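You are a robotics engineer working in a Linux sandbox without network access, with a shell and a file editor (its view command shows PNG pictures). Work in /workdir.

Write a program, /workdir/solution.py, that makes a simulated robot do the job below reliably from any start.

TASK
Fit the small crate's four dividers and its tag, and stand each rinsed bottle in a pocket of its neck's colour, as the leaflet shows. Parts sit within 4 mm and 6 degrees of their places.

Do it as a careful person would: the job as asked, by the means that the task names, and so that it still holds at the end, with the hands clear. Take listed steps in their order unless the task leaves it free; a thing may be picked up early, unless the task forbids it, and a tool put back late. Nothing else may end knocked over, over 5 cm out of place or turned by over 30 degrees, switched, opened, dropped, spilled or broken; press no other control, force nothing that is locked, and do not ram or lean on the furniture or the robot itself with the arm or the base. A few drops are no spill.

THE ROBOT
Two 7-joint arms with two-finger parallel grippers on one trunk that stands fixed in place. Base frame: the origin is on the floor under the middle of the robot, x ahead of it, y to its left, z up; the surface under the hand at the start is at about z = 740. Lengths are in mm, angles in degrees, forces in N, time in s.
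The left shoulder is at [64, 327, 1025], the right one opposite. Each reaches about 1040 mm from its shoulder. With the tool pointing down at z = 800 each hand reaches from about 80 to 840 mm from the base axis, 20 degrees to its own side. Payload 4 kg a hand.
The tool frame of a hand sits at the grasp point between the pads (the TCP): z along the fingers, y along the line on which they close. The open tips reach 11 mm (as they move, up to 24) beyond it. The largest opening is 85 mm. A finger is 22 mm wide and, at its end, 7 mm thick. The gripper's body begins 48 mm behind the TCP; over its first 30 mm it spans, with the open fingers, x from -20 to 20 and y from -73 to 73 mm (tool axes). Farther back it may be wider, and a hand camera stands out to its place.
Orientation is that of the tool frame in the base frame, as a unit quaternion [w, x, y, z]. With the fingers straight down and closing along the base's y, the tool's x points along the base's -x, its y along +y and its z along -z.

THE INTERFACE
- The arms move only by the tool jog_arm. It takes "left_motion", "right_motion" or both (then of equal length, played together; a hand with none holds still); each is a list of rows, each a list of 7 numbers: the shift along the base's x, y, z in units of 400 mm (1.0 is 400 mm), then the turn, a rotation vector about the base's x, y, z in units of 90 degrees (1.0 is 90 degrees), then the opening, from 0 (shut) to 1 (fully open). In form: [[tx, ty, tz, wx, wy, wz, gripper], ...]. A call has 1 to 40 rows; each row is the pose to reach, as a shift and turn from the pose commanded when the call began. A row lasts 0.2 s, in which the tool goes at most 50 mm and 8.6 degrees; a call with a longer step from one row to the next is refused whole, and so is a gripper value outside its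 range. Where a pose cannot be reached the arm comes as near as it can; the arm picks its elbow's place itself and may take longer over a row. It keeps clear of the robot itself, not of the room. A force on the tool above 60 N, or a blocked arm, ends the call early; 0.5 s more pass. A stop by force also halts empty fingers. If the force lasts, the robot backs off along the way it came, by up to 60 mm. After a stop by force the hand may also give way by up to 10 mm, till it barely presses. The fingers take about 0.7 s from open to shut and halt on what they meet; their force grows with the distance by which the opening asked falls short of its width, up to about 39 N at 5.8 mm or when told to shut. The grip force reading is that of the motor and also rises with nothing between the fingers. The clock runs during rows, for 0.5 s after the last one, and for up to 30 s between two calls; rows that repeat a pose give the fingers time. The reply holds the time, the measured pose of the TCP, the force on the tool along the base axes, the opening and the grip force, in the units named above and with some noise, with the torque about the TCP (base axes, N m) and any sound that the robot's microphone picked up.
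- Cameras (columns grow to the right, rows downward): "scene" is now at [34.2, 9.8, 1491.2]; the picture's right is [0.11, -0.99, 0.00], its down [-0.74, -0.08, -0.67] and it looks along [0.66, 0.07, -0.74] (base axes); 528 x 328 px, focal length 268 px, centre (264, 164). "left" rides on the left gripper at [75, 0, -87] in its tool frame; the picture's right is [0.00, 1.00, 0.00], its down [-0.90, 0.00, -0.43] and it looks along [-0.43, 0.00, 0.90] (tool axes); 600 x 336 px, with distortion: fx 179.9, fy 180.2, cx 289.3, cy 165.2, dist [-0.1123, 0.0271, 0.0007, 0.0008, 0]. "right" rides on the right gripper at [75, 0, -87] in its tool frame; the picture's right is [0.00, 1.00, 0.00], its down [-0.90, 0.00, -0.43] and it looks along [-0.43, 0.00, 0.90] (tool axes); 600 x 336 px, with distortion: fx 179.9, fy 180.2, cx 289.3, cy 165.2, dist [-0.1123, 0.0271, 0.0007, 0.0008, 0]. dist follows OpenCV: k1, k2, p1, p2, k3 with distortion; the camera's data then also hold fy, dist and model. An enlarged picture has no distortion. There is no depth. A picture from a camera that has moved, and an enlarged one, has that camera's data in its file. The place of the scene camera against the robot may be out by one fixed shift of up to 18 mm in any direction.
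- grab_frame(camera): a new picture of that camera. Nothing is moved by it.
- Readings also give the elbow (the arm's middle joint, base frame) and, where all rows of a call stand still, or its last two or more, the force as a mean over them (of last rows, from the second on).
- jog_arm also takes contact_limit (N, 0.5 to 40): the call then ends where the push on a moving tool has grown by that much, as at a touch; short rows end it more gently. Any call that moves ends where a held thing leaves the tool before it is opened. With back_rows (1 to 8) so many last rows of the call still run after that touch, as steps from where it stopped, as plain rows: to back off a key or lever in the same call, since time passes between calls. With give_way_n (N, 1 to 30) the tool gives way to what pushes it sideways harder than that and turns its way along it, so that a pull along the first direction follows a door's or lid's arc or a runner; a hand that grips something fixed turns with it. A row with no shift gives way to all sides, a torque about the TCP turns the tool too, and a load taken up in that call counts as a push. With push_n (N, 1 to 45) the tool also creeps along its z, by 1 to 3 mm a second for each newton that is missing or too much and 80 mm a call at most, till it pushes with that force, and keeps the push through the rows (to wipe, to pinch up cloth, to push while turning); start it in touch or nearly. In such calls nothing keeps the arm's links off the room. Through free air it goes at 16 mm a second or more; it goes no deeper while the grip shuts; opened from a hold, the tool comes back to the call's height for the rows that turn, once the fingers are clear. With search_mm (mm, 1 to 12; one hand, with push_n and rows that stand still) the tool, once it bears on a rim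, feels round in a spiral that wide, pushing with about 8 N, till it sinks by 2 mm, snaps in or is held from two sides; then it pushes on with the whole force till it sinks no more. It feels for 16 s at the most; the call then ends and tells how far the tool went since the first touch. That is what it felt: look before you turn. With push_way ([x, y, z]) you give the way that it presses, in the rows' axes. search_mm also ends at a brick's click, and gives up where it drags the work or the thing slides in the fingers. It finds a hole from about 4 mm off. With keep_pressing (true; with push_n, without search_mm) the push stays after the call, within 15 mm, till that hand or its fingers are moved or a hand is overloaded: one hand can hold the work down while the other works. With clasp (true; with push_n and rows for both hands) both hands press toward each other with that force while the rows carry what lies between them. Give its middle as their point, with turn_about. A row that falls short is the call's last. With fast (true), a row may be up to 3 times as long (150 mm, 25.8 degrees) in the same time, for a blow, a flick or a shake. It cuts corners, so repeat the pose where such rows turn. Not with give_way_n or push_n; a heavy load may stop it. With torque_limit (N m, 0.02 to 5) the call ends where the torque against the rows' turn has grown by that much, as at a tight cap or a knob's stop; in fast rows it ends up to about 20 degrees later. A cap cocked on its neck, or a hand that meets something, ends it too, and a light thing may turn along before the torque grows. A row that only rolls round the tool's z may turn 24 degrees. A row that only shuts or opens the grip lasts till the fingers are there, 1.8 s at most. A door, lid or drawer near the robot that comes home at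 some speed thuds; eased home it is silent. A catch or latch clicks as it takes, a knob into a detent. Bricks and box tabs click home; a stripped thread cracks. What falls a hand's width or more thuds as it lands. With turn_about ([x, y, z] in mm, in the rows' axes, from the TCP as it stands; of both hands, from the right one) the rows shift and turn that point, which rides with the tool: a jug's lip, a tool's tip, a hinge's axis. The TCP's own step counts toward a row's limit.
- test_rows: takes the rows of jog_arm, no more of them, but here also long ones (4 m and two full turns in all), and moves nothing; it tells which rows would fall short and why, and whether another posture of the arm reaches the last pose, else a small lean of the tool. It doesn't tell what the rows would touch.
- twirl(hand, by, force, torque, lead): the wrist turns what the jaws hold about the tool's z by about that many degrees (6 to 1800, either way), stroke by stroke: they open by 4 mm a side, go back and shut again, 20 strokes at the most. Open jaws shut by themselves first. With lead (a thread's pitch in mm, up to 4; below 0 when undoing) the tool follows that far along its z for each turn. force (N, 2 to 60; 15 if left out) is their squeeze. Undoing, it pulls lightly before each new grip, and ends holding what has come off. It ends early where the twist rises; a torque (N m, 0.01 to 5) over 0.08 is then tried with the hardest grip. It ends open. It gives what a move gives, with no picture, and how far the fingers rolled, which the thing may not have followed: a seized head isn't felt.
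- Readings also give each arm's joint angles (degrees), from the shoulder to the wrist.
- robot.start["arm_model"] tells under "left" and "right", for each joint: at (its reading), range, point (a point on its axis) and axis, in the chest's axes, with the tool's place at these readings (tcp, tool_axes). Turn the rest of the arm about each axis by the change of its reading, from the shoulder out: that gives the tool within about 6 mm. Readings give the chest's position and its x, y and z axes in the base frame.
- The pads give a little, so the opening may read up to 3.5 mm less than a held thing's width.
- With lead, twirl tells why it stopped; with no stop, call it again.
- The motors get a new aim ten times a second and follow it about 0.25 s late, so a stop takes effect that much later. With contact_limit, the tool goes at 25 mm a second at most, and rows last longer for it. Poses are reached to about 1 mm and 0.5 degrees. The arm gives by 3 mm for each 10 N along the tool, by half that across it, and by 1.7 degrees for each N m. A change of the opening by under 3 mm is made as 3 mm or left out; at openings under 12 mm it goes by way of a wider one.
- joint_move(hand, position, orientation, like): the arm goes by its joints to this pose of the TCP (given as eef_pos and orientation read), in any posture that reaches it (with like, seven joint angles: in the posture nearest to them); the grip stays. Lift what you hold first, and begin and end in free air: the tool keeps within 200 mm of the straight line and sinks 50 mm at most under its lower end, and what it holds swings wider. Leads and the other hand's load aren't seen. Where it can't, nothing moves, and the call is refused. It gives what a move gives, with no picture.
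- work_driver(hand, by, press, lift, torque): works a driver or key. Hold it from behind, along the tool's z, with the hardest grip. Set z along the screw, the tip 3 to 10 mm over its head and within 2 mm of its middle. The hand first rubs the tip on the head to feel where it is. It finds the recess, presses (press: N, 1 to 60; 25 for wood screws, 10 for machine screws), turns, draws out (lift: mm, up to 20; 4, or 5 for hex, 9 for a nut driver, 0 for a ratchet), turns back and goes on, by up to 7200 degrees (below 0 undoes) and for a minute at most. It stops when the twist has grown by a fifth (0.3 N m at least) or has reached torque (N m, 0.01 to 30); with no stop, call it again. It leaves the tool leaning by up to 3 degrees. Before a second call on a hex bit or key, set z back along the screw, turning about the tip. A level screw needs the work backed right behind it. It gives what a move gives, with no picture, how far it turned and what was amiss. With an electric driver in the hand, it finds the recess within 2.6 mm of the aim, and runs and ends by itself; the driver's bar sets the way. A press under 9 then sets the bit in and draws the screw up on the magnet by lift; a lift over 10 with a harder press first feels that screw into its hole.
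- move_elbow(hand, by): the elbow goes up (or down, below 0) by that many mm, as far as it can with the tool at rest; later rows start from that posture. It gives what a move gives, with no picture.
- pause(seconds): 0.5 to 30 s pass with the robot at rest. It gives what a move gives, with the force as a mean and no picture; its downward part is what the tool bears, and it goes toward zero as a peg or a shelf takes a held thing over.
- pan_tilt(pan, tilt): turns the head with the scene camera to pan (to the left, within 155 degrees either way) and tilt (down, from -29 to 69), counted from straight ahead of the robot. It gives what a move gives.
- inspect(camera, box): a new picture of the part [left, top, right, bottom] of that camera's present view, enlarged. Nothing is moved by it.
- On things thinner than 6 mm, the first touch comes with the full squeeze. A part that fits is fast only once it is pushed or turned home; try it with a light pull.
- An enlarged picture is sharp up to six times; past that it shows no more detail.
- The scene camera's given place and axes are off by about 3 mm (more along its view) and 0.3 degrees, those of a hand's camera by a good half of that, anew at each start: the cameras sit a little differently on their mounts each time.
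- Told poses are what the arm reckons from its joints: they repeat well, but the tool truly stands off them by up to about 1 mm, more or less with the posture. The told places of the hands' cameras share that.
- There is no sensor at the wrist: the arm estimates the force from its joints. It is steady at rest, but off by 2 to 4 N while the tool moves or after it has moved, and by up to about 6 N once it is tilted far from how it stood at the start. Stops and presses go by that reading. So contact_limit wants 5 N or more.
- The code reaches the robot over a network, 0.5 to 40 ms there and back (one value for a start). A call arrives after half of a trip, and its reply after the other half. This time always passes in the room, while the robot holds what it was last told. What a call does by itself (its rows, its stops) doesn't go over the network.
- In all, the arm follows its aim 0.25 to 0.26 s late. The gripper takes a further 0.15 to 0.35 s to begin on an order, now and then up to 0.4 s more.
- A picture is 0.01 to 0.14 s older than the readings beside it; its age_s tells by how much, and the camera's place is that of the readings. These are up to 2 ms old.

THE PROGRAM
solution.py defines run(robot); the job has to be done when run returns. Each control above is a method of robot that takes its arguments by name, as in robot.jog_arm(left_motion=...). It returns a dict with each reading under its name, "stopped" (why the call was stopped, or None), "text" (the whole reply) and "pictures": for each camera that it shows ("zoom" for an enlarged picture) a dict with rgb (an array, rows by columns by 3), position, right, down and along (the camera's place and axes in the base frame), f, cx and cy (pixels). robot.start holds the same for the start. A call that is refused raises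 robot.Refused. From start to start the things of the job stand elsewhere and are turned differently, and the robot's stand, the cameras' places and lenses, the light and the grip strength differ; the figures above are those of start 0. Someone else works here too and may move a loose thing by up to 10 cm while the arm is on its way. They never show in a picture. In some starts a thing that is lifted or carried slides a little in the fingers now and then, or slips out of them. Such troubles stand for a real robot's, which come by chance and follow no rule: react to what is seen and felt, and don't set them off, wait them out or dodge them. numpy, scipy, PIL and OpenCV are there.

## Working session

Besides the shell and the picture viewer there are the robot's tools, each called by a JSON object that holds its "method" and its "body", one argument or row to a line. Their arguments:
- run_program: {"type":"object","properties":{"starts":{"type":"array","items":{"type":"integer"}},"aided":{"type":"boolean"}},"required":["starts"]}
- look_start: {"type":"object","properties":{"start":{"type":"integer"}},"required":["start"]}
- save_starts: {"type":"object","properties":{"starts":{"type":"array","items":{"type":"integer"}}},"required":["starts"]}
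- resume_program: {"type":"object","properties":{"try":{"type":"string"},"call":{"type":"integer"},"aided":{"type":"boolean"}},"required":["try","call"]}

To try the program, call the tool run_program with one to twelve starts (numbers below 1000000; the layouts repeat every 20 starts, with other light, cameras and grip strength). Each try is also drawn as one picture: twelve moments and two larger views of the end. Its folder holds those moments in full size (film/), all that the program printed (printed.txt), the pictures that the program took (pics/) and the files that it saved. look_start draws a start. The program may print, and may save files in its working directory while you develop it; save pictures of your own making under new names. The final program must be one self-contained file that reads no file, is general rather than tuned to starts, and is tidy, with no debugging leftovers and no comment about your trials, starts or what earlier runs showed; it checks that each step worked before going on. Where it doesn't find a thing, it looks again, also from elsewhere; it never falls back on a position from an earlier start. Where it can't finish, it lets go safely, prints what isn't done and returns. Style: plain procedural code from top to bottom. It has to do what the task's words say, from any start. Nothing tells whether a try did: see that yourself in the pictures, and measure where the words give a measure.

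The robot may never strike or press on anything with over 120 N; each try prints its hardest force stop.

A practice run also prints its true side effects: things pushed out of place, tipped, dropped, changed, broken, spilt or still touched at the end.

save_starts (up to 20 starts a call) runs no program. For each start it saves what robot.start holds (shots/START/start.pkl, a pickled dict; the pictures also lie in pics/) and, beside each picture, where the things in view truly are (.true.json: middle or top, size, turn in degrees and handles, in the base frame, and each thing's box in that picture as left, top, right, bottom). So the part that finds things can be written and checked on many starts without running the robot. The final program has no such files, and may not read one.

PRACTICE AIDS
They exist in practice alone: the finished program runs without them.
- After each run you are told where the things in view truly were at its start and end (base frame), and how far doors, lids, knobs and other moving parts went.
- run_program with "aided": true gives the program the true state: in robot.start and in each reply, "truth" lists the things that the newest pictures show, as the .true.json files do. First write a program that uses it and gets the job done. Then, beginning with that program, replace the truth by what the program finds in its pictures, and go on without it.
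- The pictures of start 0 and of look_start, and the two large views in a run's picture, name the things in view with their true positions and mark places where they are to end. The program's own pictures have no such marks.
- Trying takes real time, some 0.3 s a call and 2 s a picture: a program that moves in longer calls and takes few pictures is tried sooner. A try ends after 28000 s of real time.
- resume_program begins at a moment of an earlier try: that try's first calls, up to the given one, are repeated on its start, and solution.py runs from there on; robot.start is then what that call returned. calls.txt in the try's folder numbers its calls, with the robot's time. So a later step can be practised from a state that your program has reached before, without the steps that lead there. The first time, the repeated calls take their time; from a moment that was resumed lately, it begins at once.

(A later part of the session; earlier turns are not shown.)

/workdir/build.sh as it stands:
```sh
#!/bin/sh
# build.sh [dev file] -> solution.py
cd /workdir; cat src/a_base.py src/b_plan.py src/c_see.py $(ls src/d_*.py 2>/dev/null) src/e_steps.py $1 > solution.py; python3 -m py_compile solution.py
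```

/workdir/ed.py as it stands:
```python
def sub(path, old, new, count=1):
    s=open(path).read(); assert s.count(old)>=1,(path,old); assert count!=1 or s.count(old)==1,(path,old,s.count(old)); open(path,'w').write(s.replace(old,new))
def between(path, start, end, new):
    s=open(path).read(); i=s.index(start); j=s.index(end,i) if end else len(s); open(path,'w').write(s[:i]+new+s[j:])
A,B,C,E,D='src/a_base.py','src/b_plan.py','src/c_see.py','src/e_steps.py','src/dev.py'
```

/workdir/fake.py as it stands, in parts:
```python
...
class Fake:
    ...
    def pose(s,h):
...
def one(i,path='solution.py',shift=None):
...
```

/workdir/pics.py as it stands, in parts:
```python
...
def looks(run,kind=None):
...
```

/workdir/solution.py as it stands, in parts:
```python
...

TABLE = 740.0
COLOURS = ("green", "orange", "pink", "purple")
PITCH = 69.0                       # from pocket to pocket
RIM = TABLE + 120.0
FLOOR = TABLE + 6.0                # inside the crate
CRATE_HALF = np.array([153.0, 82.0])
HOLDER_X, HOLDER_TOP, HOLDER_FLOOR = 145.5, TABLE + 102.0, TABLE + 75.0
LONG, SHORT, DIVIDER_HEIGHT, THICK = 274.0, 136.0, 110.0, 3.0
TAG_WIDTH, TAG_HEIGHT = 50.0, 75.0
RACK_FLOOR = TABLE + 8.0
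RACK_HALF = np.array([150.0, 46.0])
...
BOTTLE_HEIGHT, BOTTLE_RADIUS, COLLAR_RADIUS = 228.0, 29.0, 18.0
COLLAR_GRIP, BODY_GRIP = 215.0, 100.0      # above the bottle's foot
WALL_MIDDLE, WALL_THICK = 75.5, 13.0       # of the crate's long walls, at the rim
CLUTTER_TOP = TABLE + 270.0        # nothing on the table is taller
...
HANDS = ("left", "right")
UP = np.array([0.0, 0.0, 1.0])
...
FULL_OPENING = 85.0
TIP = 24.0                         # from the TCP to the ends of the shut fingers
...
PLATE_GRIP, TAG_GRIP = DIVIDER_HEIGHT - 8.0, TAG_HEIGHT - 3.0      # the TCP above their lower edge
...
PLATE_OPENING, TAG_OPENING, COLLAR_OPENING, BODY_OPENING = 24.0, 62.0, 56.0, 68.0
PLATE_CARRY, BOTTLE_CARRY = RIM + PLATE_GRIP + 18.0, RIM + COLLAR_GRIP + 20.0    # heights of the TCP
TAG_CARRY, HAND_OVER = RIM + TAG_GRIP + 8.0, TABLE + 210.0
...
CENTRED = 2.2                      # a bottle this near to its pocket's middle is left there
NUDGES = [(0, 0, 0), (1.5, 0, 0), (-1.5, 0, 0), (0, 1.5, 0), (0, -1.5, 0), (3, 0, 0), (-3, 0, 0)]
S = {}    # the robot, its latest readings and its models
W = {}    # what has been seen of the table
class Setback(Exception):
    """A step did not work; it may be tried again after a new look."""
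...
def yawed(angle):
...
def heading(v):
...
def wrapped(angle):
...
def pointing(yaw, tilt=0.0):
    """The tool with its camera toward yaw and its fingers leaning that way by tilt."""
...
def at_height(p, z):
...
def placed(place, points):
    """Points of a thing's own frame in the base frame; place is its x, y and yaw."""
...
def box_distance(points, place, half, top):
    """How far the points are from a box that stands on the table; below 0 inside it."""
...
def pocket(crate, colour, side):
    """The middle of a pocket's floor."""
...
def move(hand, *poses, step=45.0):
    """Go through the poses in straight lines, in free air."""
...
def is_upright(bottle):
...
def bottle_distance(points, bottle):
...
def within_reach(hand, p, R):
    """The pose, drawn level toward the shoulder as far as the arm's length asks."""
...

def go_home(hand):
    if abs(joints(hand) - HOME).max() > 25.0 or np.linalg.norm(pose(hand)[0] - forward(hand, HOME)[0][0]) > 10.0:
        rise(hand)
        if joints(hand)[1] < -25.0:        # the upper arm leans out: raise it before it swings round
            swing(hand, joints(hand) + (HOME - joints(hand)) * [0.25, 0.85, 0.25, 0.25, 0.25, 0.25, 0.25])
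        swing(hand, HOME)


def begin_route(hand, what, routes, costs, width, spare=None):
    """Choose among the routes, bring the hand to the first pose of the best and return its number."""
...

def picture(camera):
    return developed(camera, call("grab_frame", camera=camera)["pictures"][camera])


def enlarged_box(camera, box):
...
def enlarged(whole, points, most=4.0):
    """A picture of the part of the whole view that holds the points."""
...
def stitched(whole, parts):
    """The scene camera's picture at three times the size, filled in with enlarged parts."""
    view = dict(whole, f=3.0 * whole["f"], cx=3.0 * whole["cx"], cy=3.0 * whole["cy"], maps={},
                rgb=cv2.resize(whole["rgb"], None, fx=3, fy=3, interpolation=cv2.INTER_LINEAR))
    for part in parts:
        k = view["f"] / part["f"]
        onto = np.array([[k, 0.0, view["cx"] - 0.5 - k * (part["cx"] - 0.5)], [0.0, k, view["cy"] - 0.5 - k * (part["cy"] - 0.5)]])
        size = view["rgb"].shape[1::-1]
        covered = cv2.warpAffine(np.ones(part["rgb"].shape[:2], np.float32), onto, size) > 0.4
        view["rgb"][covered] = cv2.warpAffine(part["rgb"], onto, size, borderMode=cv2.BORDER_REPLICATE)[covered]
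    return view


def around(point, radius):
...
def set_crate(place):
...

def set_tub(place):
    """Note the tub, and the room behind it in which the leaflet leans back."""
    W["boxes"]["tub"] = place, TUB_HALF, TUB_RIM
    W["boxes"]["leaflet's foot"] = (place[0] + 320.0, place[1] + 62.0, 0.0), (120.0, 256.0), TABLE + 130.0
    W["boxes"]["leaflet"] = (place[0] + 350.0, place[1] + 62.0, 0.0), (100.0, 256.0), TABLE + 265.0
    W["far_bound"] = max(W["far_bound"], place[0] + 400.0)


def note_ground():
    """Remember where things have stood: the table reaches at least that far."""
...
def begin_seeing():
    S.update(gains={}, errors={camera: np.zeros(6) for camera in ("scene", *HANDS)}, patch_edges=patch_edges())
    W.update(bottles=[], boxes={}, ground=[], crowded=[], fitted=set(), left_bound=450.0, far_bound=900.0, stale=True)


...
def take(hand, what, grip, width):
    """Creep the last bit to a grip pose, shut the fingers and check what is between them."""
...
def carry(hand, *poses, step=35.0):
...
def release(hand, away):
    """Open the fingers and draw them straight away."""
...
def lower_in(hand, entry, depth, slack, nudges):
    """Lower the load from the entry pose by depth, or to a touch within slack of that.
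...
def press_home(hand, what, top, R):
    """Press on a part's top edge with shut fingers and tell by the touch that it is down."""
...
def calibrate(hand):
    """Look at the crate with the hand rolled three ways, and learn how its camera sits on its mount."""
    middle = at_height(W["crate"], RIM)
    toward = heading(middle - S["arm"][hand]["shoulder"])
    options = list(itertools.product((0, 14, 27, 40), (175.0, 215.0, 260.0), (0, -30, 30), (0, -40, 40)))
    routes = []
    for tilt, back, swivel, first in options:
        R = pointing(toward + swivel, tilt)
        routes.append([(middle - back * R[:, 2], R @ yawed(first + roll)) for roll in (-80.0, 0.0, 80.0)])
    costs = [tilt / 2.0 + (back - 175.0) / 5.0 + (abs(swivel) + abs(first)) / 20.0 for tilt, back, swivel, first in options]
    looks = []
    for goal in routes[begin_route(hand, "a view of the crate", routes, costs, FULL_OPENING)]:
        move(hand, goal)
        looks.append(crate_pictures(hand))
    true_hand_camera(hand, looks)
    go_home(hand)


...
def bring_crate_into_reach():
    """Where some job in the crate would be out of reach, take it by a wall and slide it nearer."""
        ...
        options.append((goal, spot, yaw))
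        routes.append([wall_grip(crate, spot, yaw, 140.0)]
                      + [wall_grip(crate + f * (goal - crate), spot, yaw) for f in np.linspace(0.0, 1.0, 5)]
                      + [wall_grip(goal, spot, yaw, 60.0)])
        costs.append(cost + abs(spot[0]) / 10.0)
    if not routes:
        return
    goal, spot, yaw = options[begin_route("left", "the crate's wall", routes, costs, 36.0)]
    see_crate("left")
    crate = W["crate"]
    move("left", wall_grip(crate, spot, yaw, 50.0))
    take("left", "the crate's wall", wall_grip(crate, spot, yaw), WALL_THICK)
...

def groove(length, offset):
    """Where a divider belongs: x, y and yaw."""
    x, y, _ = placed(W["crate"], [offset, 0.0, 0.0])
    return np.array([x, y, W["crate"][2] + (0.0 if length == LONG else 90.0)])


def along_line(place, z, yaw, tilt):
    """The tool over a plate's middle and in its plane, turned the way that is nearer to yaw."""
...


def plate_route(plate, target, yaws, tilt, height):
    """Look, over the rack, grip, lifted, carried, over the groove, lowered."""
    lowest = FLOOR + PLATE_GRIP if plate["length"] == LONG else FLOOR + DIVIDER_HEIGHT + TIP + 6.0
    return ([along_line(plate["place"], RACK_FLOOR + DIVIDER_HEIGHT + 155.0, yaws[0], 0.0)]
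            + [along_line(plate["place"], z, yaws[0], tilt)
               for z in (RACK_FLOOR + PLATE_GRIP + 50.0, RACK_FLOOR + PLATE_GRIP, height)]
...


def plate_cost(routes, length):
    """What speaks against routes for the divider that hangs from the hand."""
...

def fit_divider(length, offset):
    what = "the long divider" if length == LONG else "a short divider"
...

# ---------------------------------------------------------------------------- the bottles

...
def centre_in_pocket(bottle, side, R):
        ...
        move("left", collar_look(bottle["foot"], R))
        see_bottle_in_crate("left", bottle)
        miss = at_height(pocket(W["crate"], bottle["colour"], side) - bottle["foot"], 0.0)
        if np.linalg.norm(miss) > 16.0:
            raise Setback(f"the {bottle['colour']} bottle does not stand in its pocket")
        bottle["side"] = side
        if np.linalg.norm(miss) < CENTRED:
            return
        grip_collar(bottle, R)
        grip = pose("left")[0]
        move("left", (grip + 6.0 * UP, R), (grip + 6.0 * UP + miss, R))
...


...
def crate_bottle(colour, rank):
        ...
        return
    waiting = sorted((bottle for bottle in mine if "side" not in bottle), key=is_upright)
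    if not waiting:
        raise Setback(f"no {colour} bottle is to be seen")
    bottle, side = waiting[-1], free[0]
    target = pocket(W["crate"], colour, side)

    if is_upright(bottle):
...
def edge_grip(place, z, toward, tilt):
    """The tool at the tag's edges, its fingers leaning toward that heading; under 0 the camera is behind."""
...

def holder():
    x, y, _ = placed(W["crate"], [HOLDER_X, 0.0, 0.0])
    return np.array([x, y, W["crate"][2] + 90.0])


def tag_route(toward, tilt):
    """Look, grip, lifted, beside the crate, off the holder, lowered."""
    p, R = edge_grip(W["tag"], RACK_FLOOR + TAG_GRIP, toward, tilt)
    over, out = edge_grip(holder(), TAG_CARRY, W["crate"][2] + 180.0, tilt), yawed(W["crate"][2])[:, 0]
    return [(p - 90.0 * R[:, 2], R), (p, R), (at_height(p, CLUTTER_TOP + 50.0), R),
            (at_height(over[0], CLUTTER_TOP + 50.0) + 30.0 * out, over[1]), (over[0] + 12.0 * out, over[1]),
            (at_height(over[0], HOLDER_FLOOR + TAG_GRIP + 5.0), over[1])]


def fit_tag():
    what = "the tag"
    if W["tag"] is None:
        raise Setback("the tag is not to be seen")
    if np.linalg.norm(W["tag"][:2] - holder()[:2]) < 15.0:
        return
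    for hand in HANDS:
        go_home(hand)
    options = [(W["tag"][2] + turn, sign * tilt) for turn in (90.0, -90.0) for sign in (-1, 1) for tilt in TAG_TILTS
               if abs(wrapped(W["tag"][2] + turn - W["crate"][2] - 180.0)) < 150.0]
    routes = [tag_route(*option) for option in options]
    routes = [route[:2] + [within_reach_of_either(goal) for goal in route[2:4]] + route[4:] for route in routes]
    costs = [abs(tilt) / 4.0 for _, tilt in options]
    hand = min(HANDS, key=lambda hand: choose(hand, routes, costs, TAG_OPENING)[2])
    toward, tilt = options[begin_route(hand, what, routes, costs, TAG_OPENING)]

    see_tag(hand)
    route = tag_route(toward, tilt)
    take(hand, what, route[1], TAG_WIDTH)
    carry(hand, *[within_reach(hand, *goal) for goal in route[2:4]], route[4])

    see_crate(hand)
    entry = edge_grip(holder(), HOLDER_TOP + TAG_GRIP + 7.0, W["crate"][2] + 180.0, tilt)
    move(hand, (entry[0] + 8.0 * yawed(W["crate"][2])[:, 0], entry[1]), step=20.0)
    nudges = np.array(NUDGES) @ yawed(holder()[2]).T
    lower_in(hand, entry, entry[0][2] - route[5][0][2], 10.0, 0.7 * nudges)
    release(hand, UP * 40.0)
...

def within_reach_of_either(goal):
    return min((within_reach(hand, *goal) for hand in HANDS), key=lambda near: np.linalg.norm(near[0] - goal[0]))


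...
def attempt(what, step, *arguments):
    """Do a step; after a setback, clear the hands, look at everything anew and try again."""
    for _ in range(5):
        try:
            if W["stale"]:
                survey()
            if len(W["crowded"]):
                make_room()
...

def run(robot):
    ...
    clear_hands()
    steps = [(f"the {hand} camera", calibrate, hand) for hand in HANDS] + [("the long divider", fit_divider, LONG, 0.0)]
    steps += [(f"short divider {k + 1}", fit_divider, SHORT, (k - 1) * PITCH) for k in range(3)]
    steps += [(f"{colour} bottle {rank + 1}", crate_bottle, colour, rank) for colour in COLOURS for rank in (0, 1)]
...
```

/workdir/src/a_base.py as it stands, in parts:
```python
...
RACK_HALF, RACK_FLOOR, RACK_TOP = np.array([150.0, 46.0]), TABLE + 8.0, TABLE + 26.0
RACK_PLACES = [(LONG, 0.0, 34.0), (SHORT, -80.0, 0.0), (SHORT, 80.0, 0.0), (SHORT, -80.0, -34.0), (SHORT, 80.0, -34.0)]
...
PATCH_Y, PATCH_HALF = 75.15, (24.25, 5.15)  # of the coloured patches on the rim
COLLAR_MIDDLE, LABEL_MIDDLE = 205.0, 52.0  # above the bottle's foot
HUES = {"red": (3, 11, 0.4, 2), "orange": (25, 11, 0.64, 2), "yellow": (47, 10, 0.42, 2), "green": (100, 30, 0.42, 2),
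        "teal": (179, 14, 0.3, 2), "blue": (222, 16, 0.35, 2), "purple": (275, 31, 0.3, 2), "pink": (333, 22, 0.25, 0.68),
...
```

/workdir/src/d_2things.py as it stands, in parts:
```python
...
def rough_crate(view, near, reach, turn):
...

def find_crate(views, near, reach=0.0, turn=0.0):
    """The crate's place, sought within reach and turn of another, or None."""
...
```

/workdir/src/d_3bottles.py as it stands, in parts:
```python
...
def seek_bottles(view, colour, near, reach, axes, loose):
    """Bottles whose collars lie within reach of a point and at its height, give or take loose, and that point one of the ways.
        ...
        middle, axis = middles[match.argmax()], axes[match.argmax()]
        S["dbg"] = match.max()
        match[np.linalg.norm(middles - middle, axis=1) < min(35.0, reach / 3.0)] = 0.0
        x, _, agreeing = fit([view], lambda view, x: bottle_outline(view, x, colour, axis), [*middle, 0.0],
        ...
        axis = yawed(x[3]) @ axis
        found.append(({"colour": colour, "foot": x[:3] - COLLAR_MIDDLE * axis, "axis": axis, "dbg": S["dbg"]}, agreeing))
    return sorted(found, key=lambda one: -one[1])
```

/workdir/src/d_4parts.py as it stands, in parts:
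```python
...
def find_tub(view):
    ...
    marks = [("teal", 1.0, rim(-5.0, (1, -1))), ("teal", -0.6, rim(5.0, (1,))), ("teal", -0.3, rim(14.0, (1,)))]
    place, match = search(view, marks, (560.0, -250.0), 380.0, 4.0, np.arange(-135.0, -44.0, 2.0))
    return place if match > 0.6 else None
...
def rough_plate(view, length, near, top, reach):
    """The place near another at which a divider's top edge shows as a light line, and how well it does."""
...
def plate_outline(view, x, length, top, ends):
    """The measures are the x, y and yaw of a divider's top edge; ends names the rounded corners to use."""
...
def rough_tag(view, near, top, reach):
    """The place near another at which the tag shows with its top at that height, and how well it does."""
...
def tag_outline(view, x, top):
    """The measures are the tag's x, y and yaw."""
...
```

```bash
cd /workdir && export OMP_NUM_THREADS=1
cat > src/d_5looks.py <<'E'
# ---------------------------------------------------------------------------- looking over the table

def panorama(camera):
    whole = picture(camera)
    tile = np.array(whole["rgb"].shape[1::-1]) / 3.0
    return stitched(whole, [enlarged_box(camera, [*corner * tile, *corner * tile + tile]) for corner in np.ndindex(3, 3)])


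def look_from_above(hand, y):
    routes = [[(np.array([x, y, 1200.0]), pointing(yaw, 30.0))] for x in (380.0, 440.0, 500.0) for yaw in (0.0, -20.0, 20.0)]
    begin_route(hand, "a view of the table", routes, np.arange(len(routes)), FULL_OPENING)
    view = panorama(hand)
    go_home(hand)
    return view


def true_scene_camera(view, start, crate=None):
    """Shift the scene camera until it shows the crate's rim at its height, and at that place if one is given."""
    x, _, agreeing = fit([view], crate_outline, [*start, 0.0], [200.0, 200.0, 3.0, 15.0], (5.0, 3.0, 2.0, 1.5))
    shift = at_height(np.zeros(2) if crate is None else crate[:2] - x[:2], -x[3]) * (agreeing > 0.4)
    S["errors"]["scene"][:3] += np.array([view["right"], view["down"], view["along"]]) @ shift
    view["position"] = view["position"] + shift
    return np.linalg.norm(shift)


def in_sight(view, point):
    """Whether neither the crate nor a standing bottle is between the camera and a point."""
    ray = point + np.linspace(0.0, 0.6, 80)[:, None] * (view["position"] - point)
    gaps = [bottle_distance(ray, bottle) for bottle in W["bottles"] if is_upright(bottle)]
    return np.min(gaps + [box_distance(ray, *W["boxes"]["crate"])]) > 0.0


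def note_bottles(views):
    """Find the bottles that are not yet in their pockets: first those that stand, then those that lie."""
    W["bottles"] = [bottle for bottle in W["bottles"] if "side" in bottle]
    level = [yawed(angle)[:, 0] for angle in range(0, 360, 4)]
    for axes, height, loose, enough in (([UP], COLLAR_MIDDLE, 0.7, 0.57), (level, BOTTLE_RADIUS + 2.0, 1.5, 0.25)):
        sightings = [(agreeing, bottle, view) for view, colour in itertools.product(views, COLOURS) for bottle, agreeing
                     in seek_bottles(view, colour, at_height(MIDDLE, TABLE + height), 600.0, axes, loose) if agreeing > enough]
        for _, bottle, view in sorted(sightings, key=lambda one: -one[0]):
            inside = bottle["foot"] + np.outer([50.0, 120.0, COLLAR_MIDDLE], bottle["axis"])
            if (sum(one["colour"] == bottle["colour"] for one in W["bottles"]) < 2
                    and all(bottle_distance(inside, one).min() > 10.0 for one in W["bottles"])
                    and (is_upright(bottle) or in_sight(view, inside[-1]))):
                if is_upright(bottle):
                    bottle["foot"][2] = FLOOR if box_distance(inside[0], *W["boxes"]["crate"]) < 0.0 else TABLE
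                W["bottles"].append(bottle)


def note_parts(views, rack):
    """Find the dividers and the tag that still stand in the rack."""
    W["plates"] = []
    for length, x, y in RACK_PLACES:
        near = at_height(placed(rack, [x, y, 0.0]), rack[2])
        place, match = max((rough_plate(view, length, near, RACK_FLOOR + DIVIDER_HEIGHT, 10.0) for view in views),
                           key=lambda one: one[1])
        if match > 0.45:
            W["plates"].append({"length": length, "place": place})
    place, match = max((rough_tag(view, rack, RACK_FLOOR + TAG_HEIGHT, 160.0) for view in views), key=lambda one: one[1])
    W["tag"] = place if match > 0.55 else None
    set_rack(rack)


def take_stock(views):
    """Note what the pictures show; return whether all the things of the job are accounted for."""
    def first_found(find):
        return next((place for place in map(find, views) if place is not None), None)

    last_seen = [W["crate"]] if "crate" in W else []
    crate = first_found(lambda view: find_crate(view, last_seen + [rough_crate(view, MIDDLE, 450.0, 180.0)]))
    rack, tub = first_found(find_rack), first_found(find_tub)
    if crate is not None and not (last_seen and crate_shift(crate) < 4.0):
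        set_crate(crate)
    if tub is not None:
        set_tub(tub)
    if rack is not None or "rack" in W["boxes"]:
        note_parts(views, W["boxes"]["rack"][0] if rack is None else rack)
    if "crate" in W:
        note_bottles(views)
    parts = len(W["plates"]) + (W["tag"] is not None) + len(W["let_in"])
    return crate is not None and "tub" in W["boxes"] and parts >= 5 and len(W["bottles"]) == 8


def survey(thorough):
    """Look over the table; while something is missing, or to be thorough, from above with the hands too."""
    call("pan_tilt", pan=2.0, tilt=50.0)
    views = [panorama("scene")]
    if not S["errors"]["scene"].any():
        true_scene_camera(views[0], rough_crate(views[0], MIDDLE, 450.0, 180.0))
    complete = take_stock(views)
    for hand, y in (("right", -200.0), ("left", 220.0)):
        if thorough or not complete:
            views.append(look_from_above(hand, y))
            complete = take_stock(views)
    for name in ("crate", "rack", "tub"):
        if name not in W["boxes"]:
            raise Setback(f"the {name} is not to be seen")
    note_ground()
    W["stale"] = False


# ---------------------------------------------------------------------------- looking closely

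def crate_pictures(camera):
    whole = picture(camera)
    return whole, enlarged(whole, placed(W["crate"], RIM_CORNERS))


def true_hand_camera(hand, looks):
    """Find the errors of the hand's camera, and the crate's place, that suit all the looks."""
    start = rough_crate(looks[0][0], W["crate"], 40.0, 6.0)
    x, _, agreeing = fit([close for _, close in looks], crate_outline, [*start] + [0.0] * 7,
                         [30.0, 30.0, 3.0, 0.7, 2.0, 2.0, 3.0, 0.3, 0.3, 0.3], (6.0, 3.0, 2.0, 1.5, 1.5))
    if agreeing < 0.5:
        raise Setback("the looks at the crate do not agree")
    S["errors"][hand] = S["errors"][hand] + x[4:]
    set_crate(x[:3])


def see_crate(hand):
    """Measure the crate's place with the hand's camera; where that is blocked, check it with the scene camera."""
    whole, close = crate_pictures(hand)
    place = find_crate(close, [W["crate"], rough_crate(whole, W["crate"], 30.0, 6.0)])
    if place is None:
        whole, view = crate_pictures("scene")
        place = find_crate(view, [W["crate"], rough_crate(whole, W["crate"], 120.0, 30.0)])
        if place is None and S["load"][hand] is None:
            raise Setback("the crate is not where it was")
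        if place is None or crate_shift(place) < 5.0:
            return close
    moved = crate_shift(place) > 30.0
    set_crate(place)
    if moved:
        raise Setback("the crate has been moved")
    return close


def see_plate(hand, plate):
    whole, length, top = picture(hand), plate["length"], RACK_FLOOR + DIVIDER_HEIGHT
    place = rough_plate(whole, length, plate["place"], top, 14.0)[0]
    halves = [enlarged(whole, placed(place, [(end * x, y, top) for x in (0.0, length / 2 + 15.0) for y in (-20.0, 20.0)]))
              for end in (1, -1)]
    place, doubt, agreeing = fit(halves, lambda view, x: plate_outline(view, x, length, top, (1, -1)), place,
                                 [4.0, 4.0, 2.0], (5.0, 3.0, 2.0))
    if agreeing < 0.25 or max(doubt[:2]) > 1.0:
        raise Setback("the divider is not where it was")
    plate["place"] = place


def divider_shows(view, length, place):
    """Whether the picture shows a divider's top edge where it is when the divider sits in that place."""
    seen, _, agreeing = fit([view], lambda view, x: plate_outline(view, x, length, FLOOR + DIVIDER_HEIGHT, ()), place,
                            [2.0, 2.0, 1.0], (3.0, 2.0, 1.2))
    return agreeing > 0.3 and abs(seen - place).max() < 3.0


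def see_bottle(hand, bottle):
    foot, axis = bottle["foot"], bottle["axis"]
    if is_upright(bottle):
        lowest, axes, loose = 189.0, [axis], 5.0 if foot[2] > FLOOR + 20.0 else 0.7
    else:
        lowest, axes, loose = 30.0, [yawed(turn) @ axis for turn in range(-9, 10, 2)], 1.5
    view = enlarged(picture(hand), [around(foot + height * axis, 40.0) for height in (lowest, BOTTLE_HEIGHT)])
    found = seek_bottles(view, bottle["colour"], foot + COLLAR_MIDDLE * axis, 24.0, axes, loose)
    if not found or found[0][1] < 0.4:
        raise Setback(f"the {bottle['colour']} bottle is not where it was")
    bottle.update(found[0][0])


def see_tag(hand):
    top = RACK_FLOOR + TAG_HEIGHT
    view = enlarged(picture(hand), around(at_height(W["tag"], top - 23.0), 50.0))
    place, _, agreeing = fit([view], lambda view, x: tag_outline(view, x, top), rough_tag(view, W["tag"], top, 20.0)[0],
                             [4.0, 4.0, 4.0], (4.0, 2.0, 1.2, 1.2))
    if agreeing < 0.45:
        raise Setback("the tag is not where it was")
    W["tag"] = place


E
python3 - <<'E'
from ed import *
sub(A,'CRATE_HALF = np.array([153.0, 82.0])\n','CRATE_HALF = np.array([153.0, 82.0])\nRIM_CORNERS = [(x, y, RIM) for x in (-150.0, 150.0) for y in (-90.0, 90.0)]\n')
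sub(A,'TABLE = 740.0\n','TABLE = 740.0\nMIDDLE = np.array([580.0, 60.0, 0.0])      # of the part of the table that is searched\n')
sub(A,'COLLAR_MIDDLE, LABEL_MIDDLE = 205.0, 52.0  # above the bottle\'s foot\n','')
sub(A,'COLLAR_GRIP, BODY_GRIP = 215.0, 100.0      # above','COLLAR_MIDDLE, COLLAR_GRIP, BODY_GRIP = 205.0, 215.0, 100.0        # above')
sub(C,'''def picture(camera):
    return''','''def picture(camera):
    call("pause", seconds=0.5)
    return''')
sub(C,'''    """The scene camera's picture at three times the size, filled in with enlarged parts."""
    view = dict(whole, f=3.0 * whole["f"], cx=3.0 * whole["cx"], cy=3.0 * whole["cy"], maps={},''','''    """A picture at three times the size, filled in with its enlarged parts."""
    view = dict(whole, f=3.0 * whole["f"], fy=3.0 * whole["f"], cx=3.0 * whole["cx"], cy=3.0 * whole["cy"], dist=None, maps={},''')
sub(C,'''def set_tub(place):''','''def crate_shift(place):
    """How far the crate's corners would go to come to a place."""
    return np.linalg.norm(placed(place, RIM_CORNERS) - placed(W["crate"], RIM_CORNERS), axis=1).max()


def set_rack(place):
    W["boxes"]["rack"] = place, RACK_HALF, RACK_FLOOR + DIVIDER_HEIGHT if W["plates"] else RACK_TOP


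def set_tub(place):''')
between(C,'    W.update(bottles=[], boxes={}',None,'''    W.update(bottles=[], plates=[], tag=None, let_in=set(), boxes={}, ground=[], crowded=[],
             left_bound=450.0, far_bound=900.0, stale=True)


''')
between('src/d_2things.py','def find_crate',None,'''def find_crate(view, starts):
    """The crate's place, fitted from the best of the starts, or None."""
    x, doubt, agreeing = max((fit([view], crate_outline, [*start, 0.0], [4.0, 4.0, 2.0, 0.7], (5.0, 3.0, 2.0, 1.5))
                              for start in starts), key=lambda one: one[2])
    return x[:3] if agreeing > 0.2 and max(doubt[:2]) < 0.6 and doubt[2] < 0.4 else None


''')
sub('src/d_3bottles.py','        S["dbg"] = match.max()\n','')
sub('src/d_3bottles.py',', "dbg": S["dbg"]','')
sub('src/d_4parts.py','(560.0, -250.0), 380.0','(560.0, -250.0), 380.0')

# steps
sub(E,'''    """Look at the crate with the hand rolled three ways, and learn how its camera sits on its mount."""
    middle = at_height(W["crate"], RIM)''','''    """Look at the crate with the hand rolled three ways to learn how its camera sits, and true the scene camera by it."""
    before, middle = W["crate"], at_height(W["crate"], RIM)''')
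sub(E,'''    true_hand_camera(hand, looks)
    go_home(hand)
''','''    go_home(hand)
    view = crate_pictures("scene")[1]
    if find_crate(view, [before]) is None:
        raise Setback("the crate has been moved")
    true_hand_camera(hand, looks)
    W["stale"] = true_scene_camera(view, before, W["crate"]) > 4.0
''')
between(E,'def groove(length','def along_line','''def groove(length, offset):
    """Where a divider belongs: x, y and yaw."""
    return at_height(placed(W["crate"], [offset, 0.0, 0.0]), W["crate"][2] + (0.0 if length == LONG else 90.0))


''')
sub(E,'''    return ([along_line(plate["place"], RACK_FLOOR + DIVIDER_HEIGHT + 155.0, yaws[0], 0.0)]
''','''    p, R = along_line(plate["place"], RACK_FLOOR + DIVIDER_HEIGHT + 155.0, yaws[0], 0.0)
    return ([(p - (0.0 if plate["length"] == LONG else 45.0) * R[:, 0], R)]
''')
between(E,'def fit_divider','# ---------------------------------------------------------------------------- the bottles','''def let_divider_in(what, length, offset):
    """Take a divider from the rack and lower it into its grooves; the hand stays over it."""
    target = groove(length, offset)
    options = [(plate, (plate["place"][2] + first, target[2] + second), tilt, height)
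               for plate in W["plates"] if plate["length"] == length
               for first in (0.0, 180.0) for second in (0.0, 180.0)
               for tilt in PLATE_TILTS for height in (PLATE_CARRY, PLATE_CARRY + 112.0)
               if abs(wrapped(plate["place"][2] + first - target[2] - second)) < 150.0]
    if not options:
        raise Setback(f"{what} is not in the rack")
    routes = [plate_route(option[0], target, *option[1:]) for option in options]
    costs = plate_cost(routes, length) + [abs(tilt) / 2.0 + (height - PLATE_CARRY) / 8.0 for _, _, tilt, height in options]
    plate, yaws, tilt, height = options[begin_route("left", what, routes, costs, PLATE_OPENING)]

    see_plate("left", plate)
    route = plate_route(plate, target, yaws, tilt, height)
    move("left", route[1])
    take("left", what, route[2], THICK - 0.3)
    carry("left", *route[3:6])
    W["plates"] = [one for one in W["plates"] if one is not plate]
    set_rack(W["boxes"]["rack"][0])

    see_crate("left")
    target = groove(length, offset)
    entry = along_line(target, PLATE_CARRY, yaws[1], tilt)
    nudges = np.array(NUDGES) @ yawed(target[2]).T
    lower_in("left", entry, entry[0][2] - route[6][0][2] + (3.0 if length == LONG else 0.0), 22.0, nudges)
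    W["let_in"].add((length, offset))
    release("left", UP * (FLOOR + DIVIDER_HEIGHT + TIP + 25.0 - pose("left")[0][2]))


def fit_divider(length, offset):
    what = "the long divider" if length == LONG else "a short divider"
    if (length, offset) in W["let_in"]:
        routes = [[along_line(groove(length, offset), z, groove(length, offset)[2] + turn, tilt) for z in (PLATE_CARRY, RIM)]
                  for tilt in PLATE_TILTS for turn in (0.0, 180.0)]
        begin_route("left", what, routes, np.arange(len(routes)), 0.0)
        see_crate("left")
    else:
        bring_crate_into_reach()
        let_divider_in(what, length, offset)
    press_home("left", what, at_height(groove(length, offset), FLOOR + DIVIDER_HEIGHT), pose("left")[1])
    move("left", (at_height(pose("left")[0], PLATE_CARRY), pose("left")[1]))
    view = see_crate("left")
    if not divider_shows(view, length, groove(length, offset)):
        raise Setback(f"{what} is not in its grooves")


''')
sub(E,'''        see_bottle_in_crate("left", bottle)
''','''        see_crate("left")
        see_bottle("left", bottle)
''')
sub(E,'''        bottle["side"] = side
        if np.linalg.norm(miss) < CENTRED:
            return
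''','''        if np.linalg.norm(miss) < CENTRED:
            bottle["side"] = side
            return
''')
sub(E,'''    waiting = sorted((bottle for bottle in mine if "side" not in bottle), key=is_upright)
    if not waiting:
        raise Setback(f"no {colour} bottle is to be seen")
    bottle, side = waiting[-1], free[0]
    target = pocket(W["crate"], colour, side)
''','''    waiting = [bottle for bottle in mine if "side" not in bottle]
    if not waiting:
        raise Setback(f"no {colour} bottle is to be seen")
    side, target = free[0], pocket(W["crate"], colour, free[0])
    bottle = min(waiting, key=lambda bottle: (not is_upright(bottle), np.linalg.norm(bottle["foot"] - target)))
''')
between(E,'def holder','def within_reach_of_either','''def holder():
    return at_height(placed(W["crate"], [HOLDER_X, 0.0, 0.0]), W["crate"][2] + 90.0)


def tag_route(toward, tilt):
    """Look, over the rack, grip, lifted, beside the crate, off the holder, lowered."""
    p, R = edge_grip(W["tag"], RACK_FLOOR + TAG_GRIP, toward, tilt)
    look = pointing(heading(np.cross(R[:, 1], -UP)), min(tilt, -10.0))
    over, out = edge_grip(holder(), TAG_CARRY, W["crate"][2] + 180.0, tilt), yawed(W["crate"][2])[:, 0]
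    return [(p - 90.0 * look[:, 2], look), (p - 60.0 * R[:, 2], R), (p, R), (at_height(p, CLUTTER_TOP + 50.0), R),
            (at_height(over[0], CLUTTER_TOP + 50.0) + 30.0 * out, over[1]), (over[0] + 12.0 * out, over[1]),
            (at_height(over[0], HOLDER_FLOOR + TAG_GRIP + 5.0), over[1])]


def let_tag_in():
    """Take the tag from the rack by its edges and lower it into its holder; return the hand, which stays over it."""
    if W["tag"] is None:
        raise Setback("the tag is not in the rack")
    options = [(W["tag"][2] + turn, sign * tilt) for turn in (90.0, -90.0) for sign in (-1, 1) for tilt in TAG_TILTS
               if abs(wrapped(W["tag"][2] + turn - W["crate"][2] - 180.0)) < 150.0]
    routes = [tag_route(*option) for option in options]
    routes = [route[:3] + [within_reach_of_either(goal) for goal in route[3:5]] + route[5:] for route in routes]
    costs = [abs(tilt) / 4.0 for _, tilt in options]
    hand = min(HANDS, key=lambda hand: choose(hand, routes, costs, TAG_OPENING)[2])
    toward, tilt = options[begin_route(hand, "the tag", routes, costs, TAG_OPENING)]

    see_tag(hand)
    route = tag_route(toward, tilt)
    move(hand, route[1])
    take(hand, "the tag", route[2], TAG_WIDTH)
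    carry(hand, *[within_reach(hand, *goal) for goal in route[3:5]], route[5])

    see_crate(hand)
    entry = edge_grip(holder(), HOLDER_TOP + TAG_GRIP + 7.0, W["crate"][2] + 180.0, tilt)
    move(hand, (entry[0] + 8.0 * yawed(W["crate"][2])[:, 0], entry[1]), step=20.0)
    nudges = np.array(NUDGES) @ yawed(holder()[2]).T
    lower_in(hand, entry, entry[0][2] - route[6][0][2], 10.0, 0.7 * nudges)
    W["let_in"].add("tag")
    release(hand, UP * 40.0)
    return hand


def fit_tag():
    for hand in HANDS:
        go_home(hand)
    if "tag" in W["let_in"] and W["tag"] is None:
        routes = [[edge_grip(holder(), z, W["crate"][2] + 180.0, sign * tilt) for z in (TAG_CARRY, RIM + 50.0)]
                  for tilt in TAG_TILTS for sign in (-1, 1)]
        hand = min(HANDS, key=lambda hand: choose(hand, routes, np.arange(len(routes)), 0.0)[2])
        begin_route(hand, "the tag", routes, np.arange(len(routes)), 0.0)
        see_crate(hand)
    else:
        hand = let_tag_in()
    press_home(hand, "the tag", at_height(holder(), HOLDER_FLOOR + TAG_HEIGHT), pose(hand)[1])


''')
sub(E,'''    for _ in range(5):
        try:
            if W["stale"]:
                survey()
''','''    for tries in range(5):
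        try:
            if W["stale"]:
                survey(thorough=tries >= 2)
''')
sub(E,'''    steps = [(f"the {hand} camera", calibrate, hand) for hand in HANDS] + [("the long divider", fit_divider, LONG, 0.0)]
''','''    for hand in ("right", "left"):
        attempt(f"the {hand} camera", calibrate, hand)
    steps = [("the long divider", fit_divider, LONG, 0.0)]
''')
E
cat > src/dev.py <<'E'


# ======== development hooks ========
import pickle, time, os
D = {"truth": [], "log": [], "n": 0, "shots": [], "known": [], "depth": 0, "fits": []}
_call = call
np.set_printoptions(precision=1, suppress=True, linewidth=220)
OUT = open("log.txt", "w")


def say(*a):
    print(*a, file=OUT, flush=True)


_print = print


def print(*a, **k):
    if "file" not in k:
        _print(*a, file=OUT, flush=True)
    _print(*a, **k)


def note_truth(truth):
    for t in truth:
        c = np.array(t["centre"], float)
        D["truth"] = [u for u in D["truth"] if not (u["name"] == t["name"] and np.linalg.norm(u["centre"] - c) < 12)] + [t]
        if not any(u["name"] == t["name"] and np.linalg.norm(u["centre"] - c) < 6 for u in D["known"]):
            near = [h for h in HANDS if "load" in S and S["load"][h] and np.linalg.norm(pose(h)[0] - c) < 130]
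            inside = "crate" in W and box_distance(c - 20 * UP, *W["boxes"]["crate"]) < 3 and t["name"] != "small crate"
            if D["n"] > 30:
                say("HELD" if near else "INSIDE" if inside else "NEW", t["name"], t["centre"], t.get("yaw"), t.get("tilt"),
                    (c - pose(near[0])[0]) @ pose(near[0])[1] if near else "", "call", D["n"])
            D["known"].append(t)


def call(control, **a):
    r = _call(control, **a)
    D["n"] += 1
    if control in ("grab_frame", "inspect"):
        name = "zoom" if control == "inspect" else a["camera"]
        D["shots"].append(dict({k: v for k, v in r["pictures"][name].items() if k != "rgb"}, camera=a["camera"], name=name, n=D["n"]))
        note_truth(r.get("truth", []))
    if control in ("jog_arm", "joint_move"):
        h = a.get("hand") or ("left" if "left_motion" in a else "right")
        say(f"  #{D['n']} t={r['time']} {control[:3]} {h[0]} p={r[h+'_eef_pos']} F={r[h+'_contact_force']} M={r[h+'_moment']} o={r[h+'_opening']} q={np.round(r[h+'_joint angles']).astype(int).tolist()}",
            "lim" if "contact_limit" in a else "", (r["stopped"] or "")[:90])
        extra = [l for l in r["text"].split("\n") if "sound" in l or "short" in l or "heard" in l]
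        if extra: say("     TEXT", extra)
    return r


_fit = fit


def fit(*a):
    r = _fit(*a); D["fits"].append(r); return r


def nearest(name, p):
    ts = [t for t in D["truth"] if t["name"] == name]
    return min(ts, key=lambda t: np.linalg.norm(np.array(t["centre"])[:2] - p[:2])) if ts else None


def off(place, name, back=0.0):
    t = nearest(name, place)
    if t is None: return "-"
    e = np.array([place[0] - t["centre"][0], place[1] - t["centre"][1], 0]) @ yawed(t["yaw"]) + [back, 0, 0]
    return np.array([e[0], e[1], (place[2] - t["yaw"] + 90) % 180 - 90])


def boff(b):
    t = nearest(b["colour"] + "-necked bottle", b["foot"] + 114 * b["axis"])
    return "-" if t is None else b["foot"] + 114 * b["axis"] - t["centre"]


def report(kind, a):
    q = " ".join(f"{r[2]:.2f}" for r in D["fits"][-4:])
    if kind == "survey":
        say("SURVEY crate", W.get("crate"), off(W["crate"], "small crate", 4.5) if "crate" in W else "", "plates", len(W["plates"]), "tag", W["tag"], "scene", S["errors"]["scene"][:3],
            "bottles", len(W["bottles"]), *[f"{b['colour'][:2]}{'S' if is_upright(b) else 'L'}{boff(b)}" for b in W["bottles"] if "side" not in b])
    if kind == "calibrate":
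        say("CALIB", a[0], np.array2string(S["errors"][a[0]], precision=2), "crate", off(W["crate"], "small crate", 4.5), "scene", S["errors"]["scene"][:3], q)
    if kind == "see_crate":
        say("CRATE", a[0], (S["load"][a[0]] or {}).get("what"), off(W["crate"], "small crate", 4.5), q, "SCENE" * (len(D["fits"]) > 2))
    if kind == "see_plate":
        say("PLATE", off(a[1]["place"], "long divider" if a[1]["length"] == LONG else "short divider"), q, D["fits"][-1][1] if D["fits"] else "")
    if kind == "see_bottle":
        b = a[1]; miss = min(np.linalg.norm((b["foot"] - pocket(W["crate"], b["colour"], s))[:2]) for s in (1, -1))
        say("BOTTLE", a[0], b["colour"], b["foot"], boff(b), q, f"MISS {miss:.1f}" if miss < 30 and b["foot"][2] < 760 else "")
    if kind == "see_tag":
        say("TAG", off(W["tag"], "crate tag"), q)
    if kind == "divider_shows":
        say("DIVIDER", q, D["fits"][-1][0] - a[2])


def logged(kind):
    inner = globals()[kind]

    def outer(*a, **k):
        first = len(D["shots"]); D["fits"] = []
        if kind != "divider_shows": D["truth"] = []
        entry = pickle.loads(pickle.dumps(dict(kind=kind, n=D["n"], world=W, errors=S["errors"], args=[x for x in a if not (isinstance(x, dict) and "rgb" in x)],
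                                               load={h: (S["load"][h] or {}).get("what") for h in HANDS})))
        try:
            return inner(*a, **k)
        finally:
            report(kind, a)
            D["log"].append(dict(entry, first=first, last=len(D["shots"]), truth=D["truth"], now={k: v for k, v in S["now"].items() if k not in ("pictures", "text", "arm_model", "truth")}))
            pickle.dump(dict(log=D["log"], shots=D["shots"], gains=S["gains"]), open("log.pkl", "wb"))
    globals()[kind] = outer


for kind in ("survey", "calibrate", "see_crate", "see_plate", "see_bottle", "see_tag", "divider_shows"):
    logged(kind)

_attempt = attempt


def attempt(what, step, *a):
    say("=====", what, "t", S["now"]["time"], "cpu", round(time.process_time()))
    return _attempt(what, step, *a)


_choose = choose


def choose(hand, routes, costs, width, spare=None):
    b = _choose(hand, routes, costs, width, spare)
    say("CHOOSE", hand, len(routes), "->", b[0], "cost", round(float(b[2]), 1), "prior", None if b[0] is None else round(float(costs[b[0]]), 1), b[1])
    return b
E
./build.sh src/dev.py && python3 -m pyflakes solution.py 2>/dev/null | head; cat fake.py
```

```text
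"""Kinematic stand-in for the robot: checks planning on the saved layouts."""
import sys, pickle, importlib.util, numpy as np, io, contextlib, time
from scipy.spatial.transform import Rotation
import lay
def loadsol(path='solution.py'):
    sp=importlib.util.spec_from_file_location('sol',path); m=importlib.util.module_from_spec(sp); sp.loader.exec_module(m); return m
class Refused(Exception): pass
class Fake:
    Refused=Refused
    def __init__(s,m,i,shift=None):
        s.m=m; s.start=pickle.load(open(f'shots/{i}/start.pkl','rb')); s.t=0.
        s.q={h:np.array(s.start[h+'_joint angles']) for h in m.HANDS}; s.o={h:85. for h in m.HANDS}
        s.held={h:None for h in m.HANDS}; s.T=[]; s.maxy=0; s.notes=[]
        T=lay.things(i); tub=[t for t in T if t['name']=='small tub'][0]
        for t in T:
            if 'yaw' not in t: continue
            R=m.yawed(t['yaw'])
            if 'bottle' in t['name'] and t['tilt']>30:
                ax=m.yawed(tub['yaw']+(90 if t['name'][0]=='p' else 270))[:,0]; R=m.frame(ax,m.UP)
            s.T.append(dict(name=t['name'],p=np.array(t['centre'],float),R=R))
        if shift: shift(s.T)
    def pose(s,h):
        p,R,_,_=s.m.forward(h,s.q[h]); return p[0],R[0]
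    def reply(s,stopped=None):
        r={'stopped':stopped,'time':round(s.t,1),'text':''}
        for h in s.m.HANDS:
            p,R=s.pose(h); x,y,z,w=Rotation.from_matrix(R).as_quat()
            r.update({h+'_eef_pos':np.round(p,1).tolist(),h+'_orientation':[w,x,y,z],h+'_joint angles':s.q[h].tolist(),h+'_opening':s.o[h],h+'_contact_force':0,h+'_moment':0})
        return r
    def follow(s,h):
        p,R=s.pose(h); pts,rad=s.m.arm_balls(h,s.q[h],s.o[h]); y=(pts[0,:,1]+rad).max(); s.maxy=max(s.maxy,y)
        if y>s.m.W.get('left_bound',999)+3: print('OVER',round(y),(pts[0,:,1]+rad).argmax(),s.q[h].round())
        for t,dp,dR in s.held[h] or []: t['p']=p+R@dp; t['R']=R@dR
    def jog_arm(s,left_motion=None,right_motion=None,contact_limit=None):
        h='left' if left_motion else 'right'; rows=np.array(left_motion or right_motion); m=s.m
        assert len(rows)<=40,len(rows)
        p0,R0=s.pose(h); last=(p0,R0); s.t+=.5
        for row in rows:
            p,R=p0+row[:3]*400,m.turn_by(row[3:6]*90)@R0
            d=np.linalg.norm(p-last[0]); a=np.linalg.norm(m.turn_between(last[1],R))
            assert d<=50 and a<=8.6,(d,a)
            s.t+=max(.2,d/25 if contact_limit else 0)
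            q,miss=m.inverse(h,p[None],R[None],s.q[h][None],8); s.q[h]=q[0]; last=(p,R)
            if miss[0]>3: s.notes.append(f'miss {h} {miss[0]:.0f} at {p.round()}')
            s.follow(h)
        g=rows[-1,6]*85; p,R=s.pose(h)
        if g>1:
            if abs(g-s.o[h])>1: s.t+=1
            s.o[h]=g
            if s.held[h]:
                t=s.held[h][0][0]; s.held[h]=None
                if not any(s.held[k] and s.held[k][0][0] is t for k in s.held):
                    c=[u for u in s.T if u['name']=='small crate'][0]
                    if 'divider' in t['name']: t['p'][2]=801
                    if 'tag' in t['name']: t['p'][2]=852.5
                    if 'bottle' in t['name'] and t['R'][2,2]>.9: t['p'][2]=860
        elif s.o[h]>0 and not s.held[h]:
            s.t+=1; s.o[h]=0.
            for t in s.T:
                l=t['R'].T@(p-t['p']); n=t['name']; w=None
                if 'bottle' in n and np.hypot(l[0],l[1])<8 and abs(l[2])<114: w=37.6 if l[2]>70 else 58.5
                if 'divider' in n and 'rack' not in n and abs(l[0])<40 and abs(l[1])<5 and 0<l[2]<60: w=2.7
                if 'tag' in n and np.hypot(l[0],l[1])<8 and 0<l[2]<42: w=50.2
                if n=='small crate' and abs(abs(l[1])-75)<5 and abs(l[0])<130 and l[2]<62: w=13.
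                if w:
                    ts=[t]+([u for u in s.T if 'divider' in u['name'] and np.linalg.norm((u['p']-t['p'])[:2])<85] if w==13. else [])
                    s.held[h]=[(u,R.T@(u['p']-p),R.T@u['R']) for u in ts]; s.o[h]=w; break
        if contact_limit==10.0:
            s.q[h]=m.inverse(h,(p+m.UP*12)[None],R[None],s.q[h][None],8)[0][0]; return s.reply('touch')
        return s.reply()
    def joint_move(s,hand,position,orientation,like):
        a=s.q[hand].copy(); b=np.array(like); s.t+=1+abs(a-b).max()/20
        for f in np.linspace(0,1,12): s.q[hand]=a+f*(b-a); s.follow(hand)
        return s.reply()
    def pause(s,seconds): s.t+=seconds+.5; return s.reply()
    def pan_tilt(s,**k): s.t+=1.3; return s.reply()
    def truth(s):
        return [dict(name=t['name'],centre=np.round(t['p'],1).tolist(),yaw=s.m.heading(t['R'][:,0]),tilt=float(np.degrees(np.arccos(np.clip(t['R'][2,2],-1,1))))) for t in s.T]
    def grab_frame(s,camera): return {'pictures':{camera:s.start['pictures'][camera]},'truth':s.truth()}
    def inspect(s,camera,box): return {'pictures':{'zoom':s.start['pictures'][camera]},'truth':s.truth()}
def one(i,path='solution.py',shift=None):
    m=loadsol(path); m.D['pics']=False; f=Fake(m,i,shift); out=io.StringIO(); t0=time.process_time()
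    try:
        with contextlib.redirect_stdout(out): m.run(f)
    except Exception as e:
        import traceback; out.write(traceback.format_exc())
    txt=out.getvalue(); open(f'v/fake{i}.txt','w').write(txt); L=txt.strip().split('\n')
    costs=[l.split('cost ')[1].split()[0].split('.')[0] for l in L if l.startswith('CHOOSE')]
    print(i,f"t={f.t:.0f} cpu={time.process_time()-t0:.0f} maxy={f.maxy:.0f}/{m.W['left_bound']:.0f}",[l.split('reach')[1] for l in L if l.startswith('SURVEY')][:1],'costs',' '.join(costs),'|',L[-1][:90],flush=True)
    for l in sorted(set([l for l in L if l.startswith(('Setback','While'))]))[:6]+f.notes[:3]: print('     ',l[:150])
if __name__=='__main__':
    for i in (map(int,sys.argv[1:]) if sys.argv[1:] else range(20)): one(i)
```

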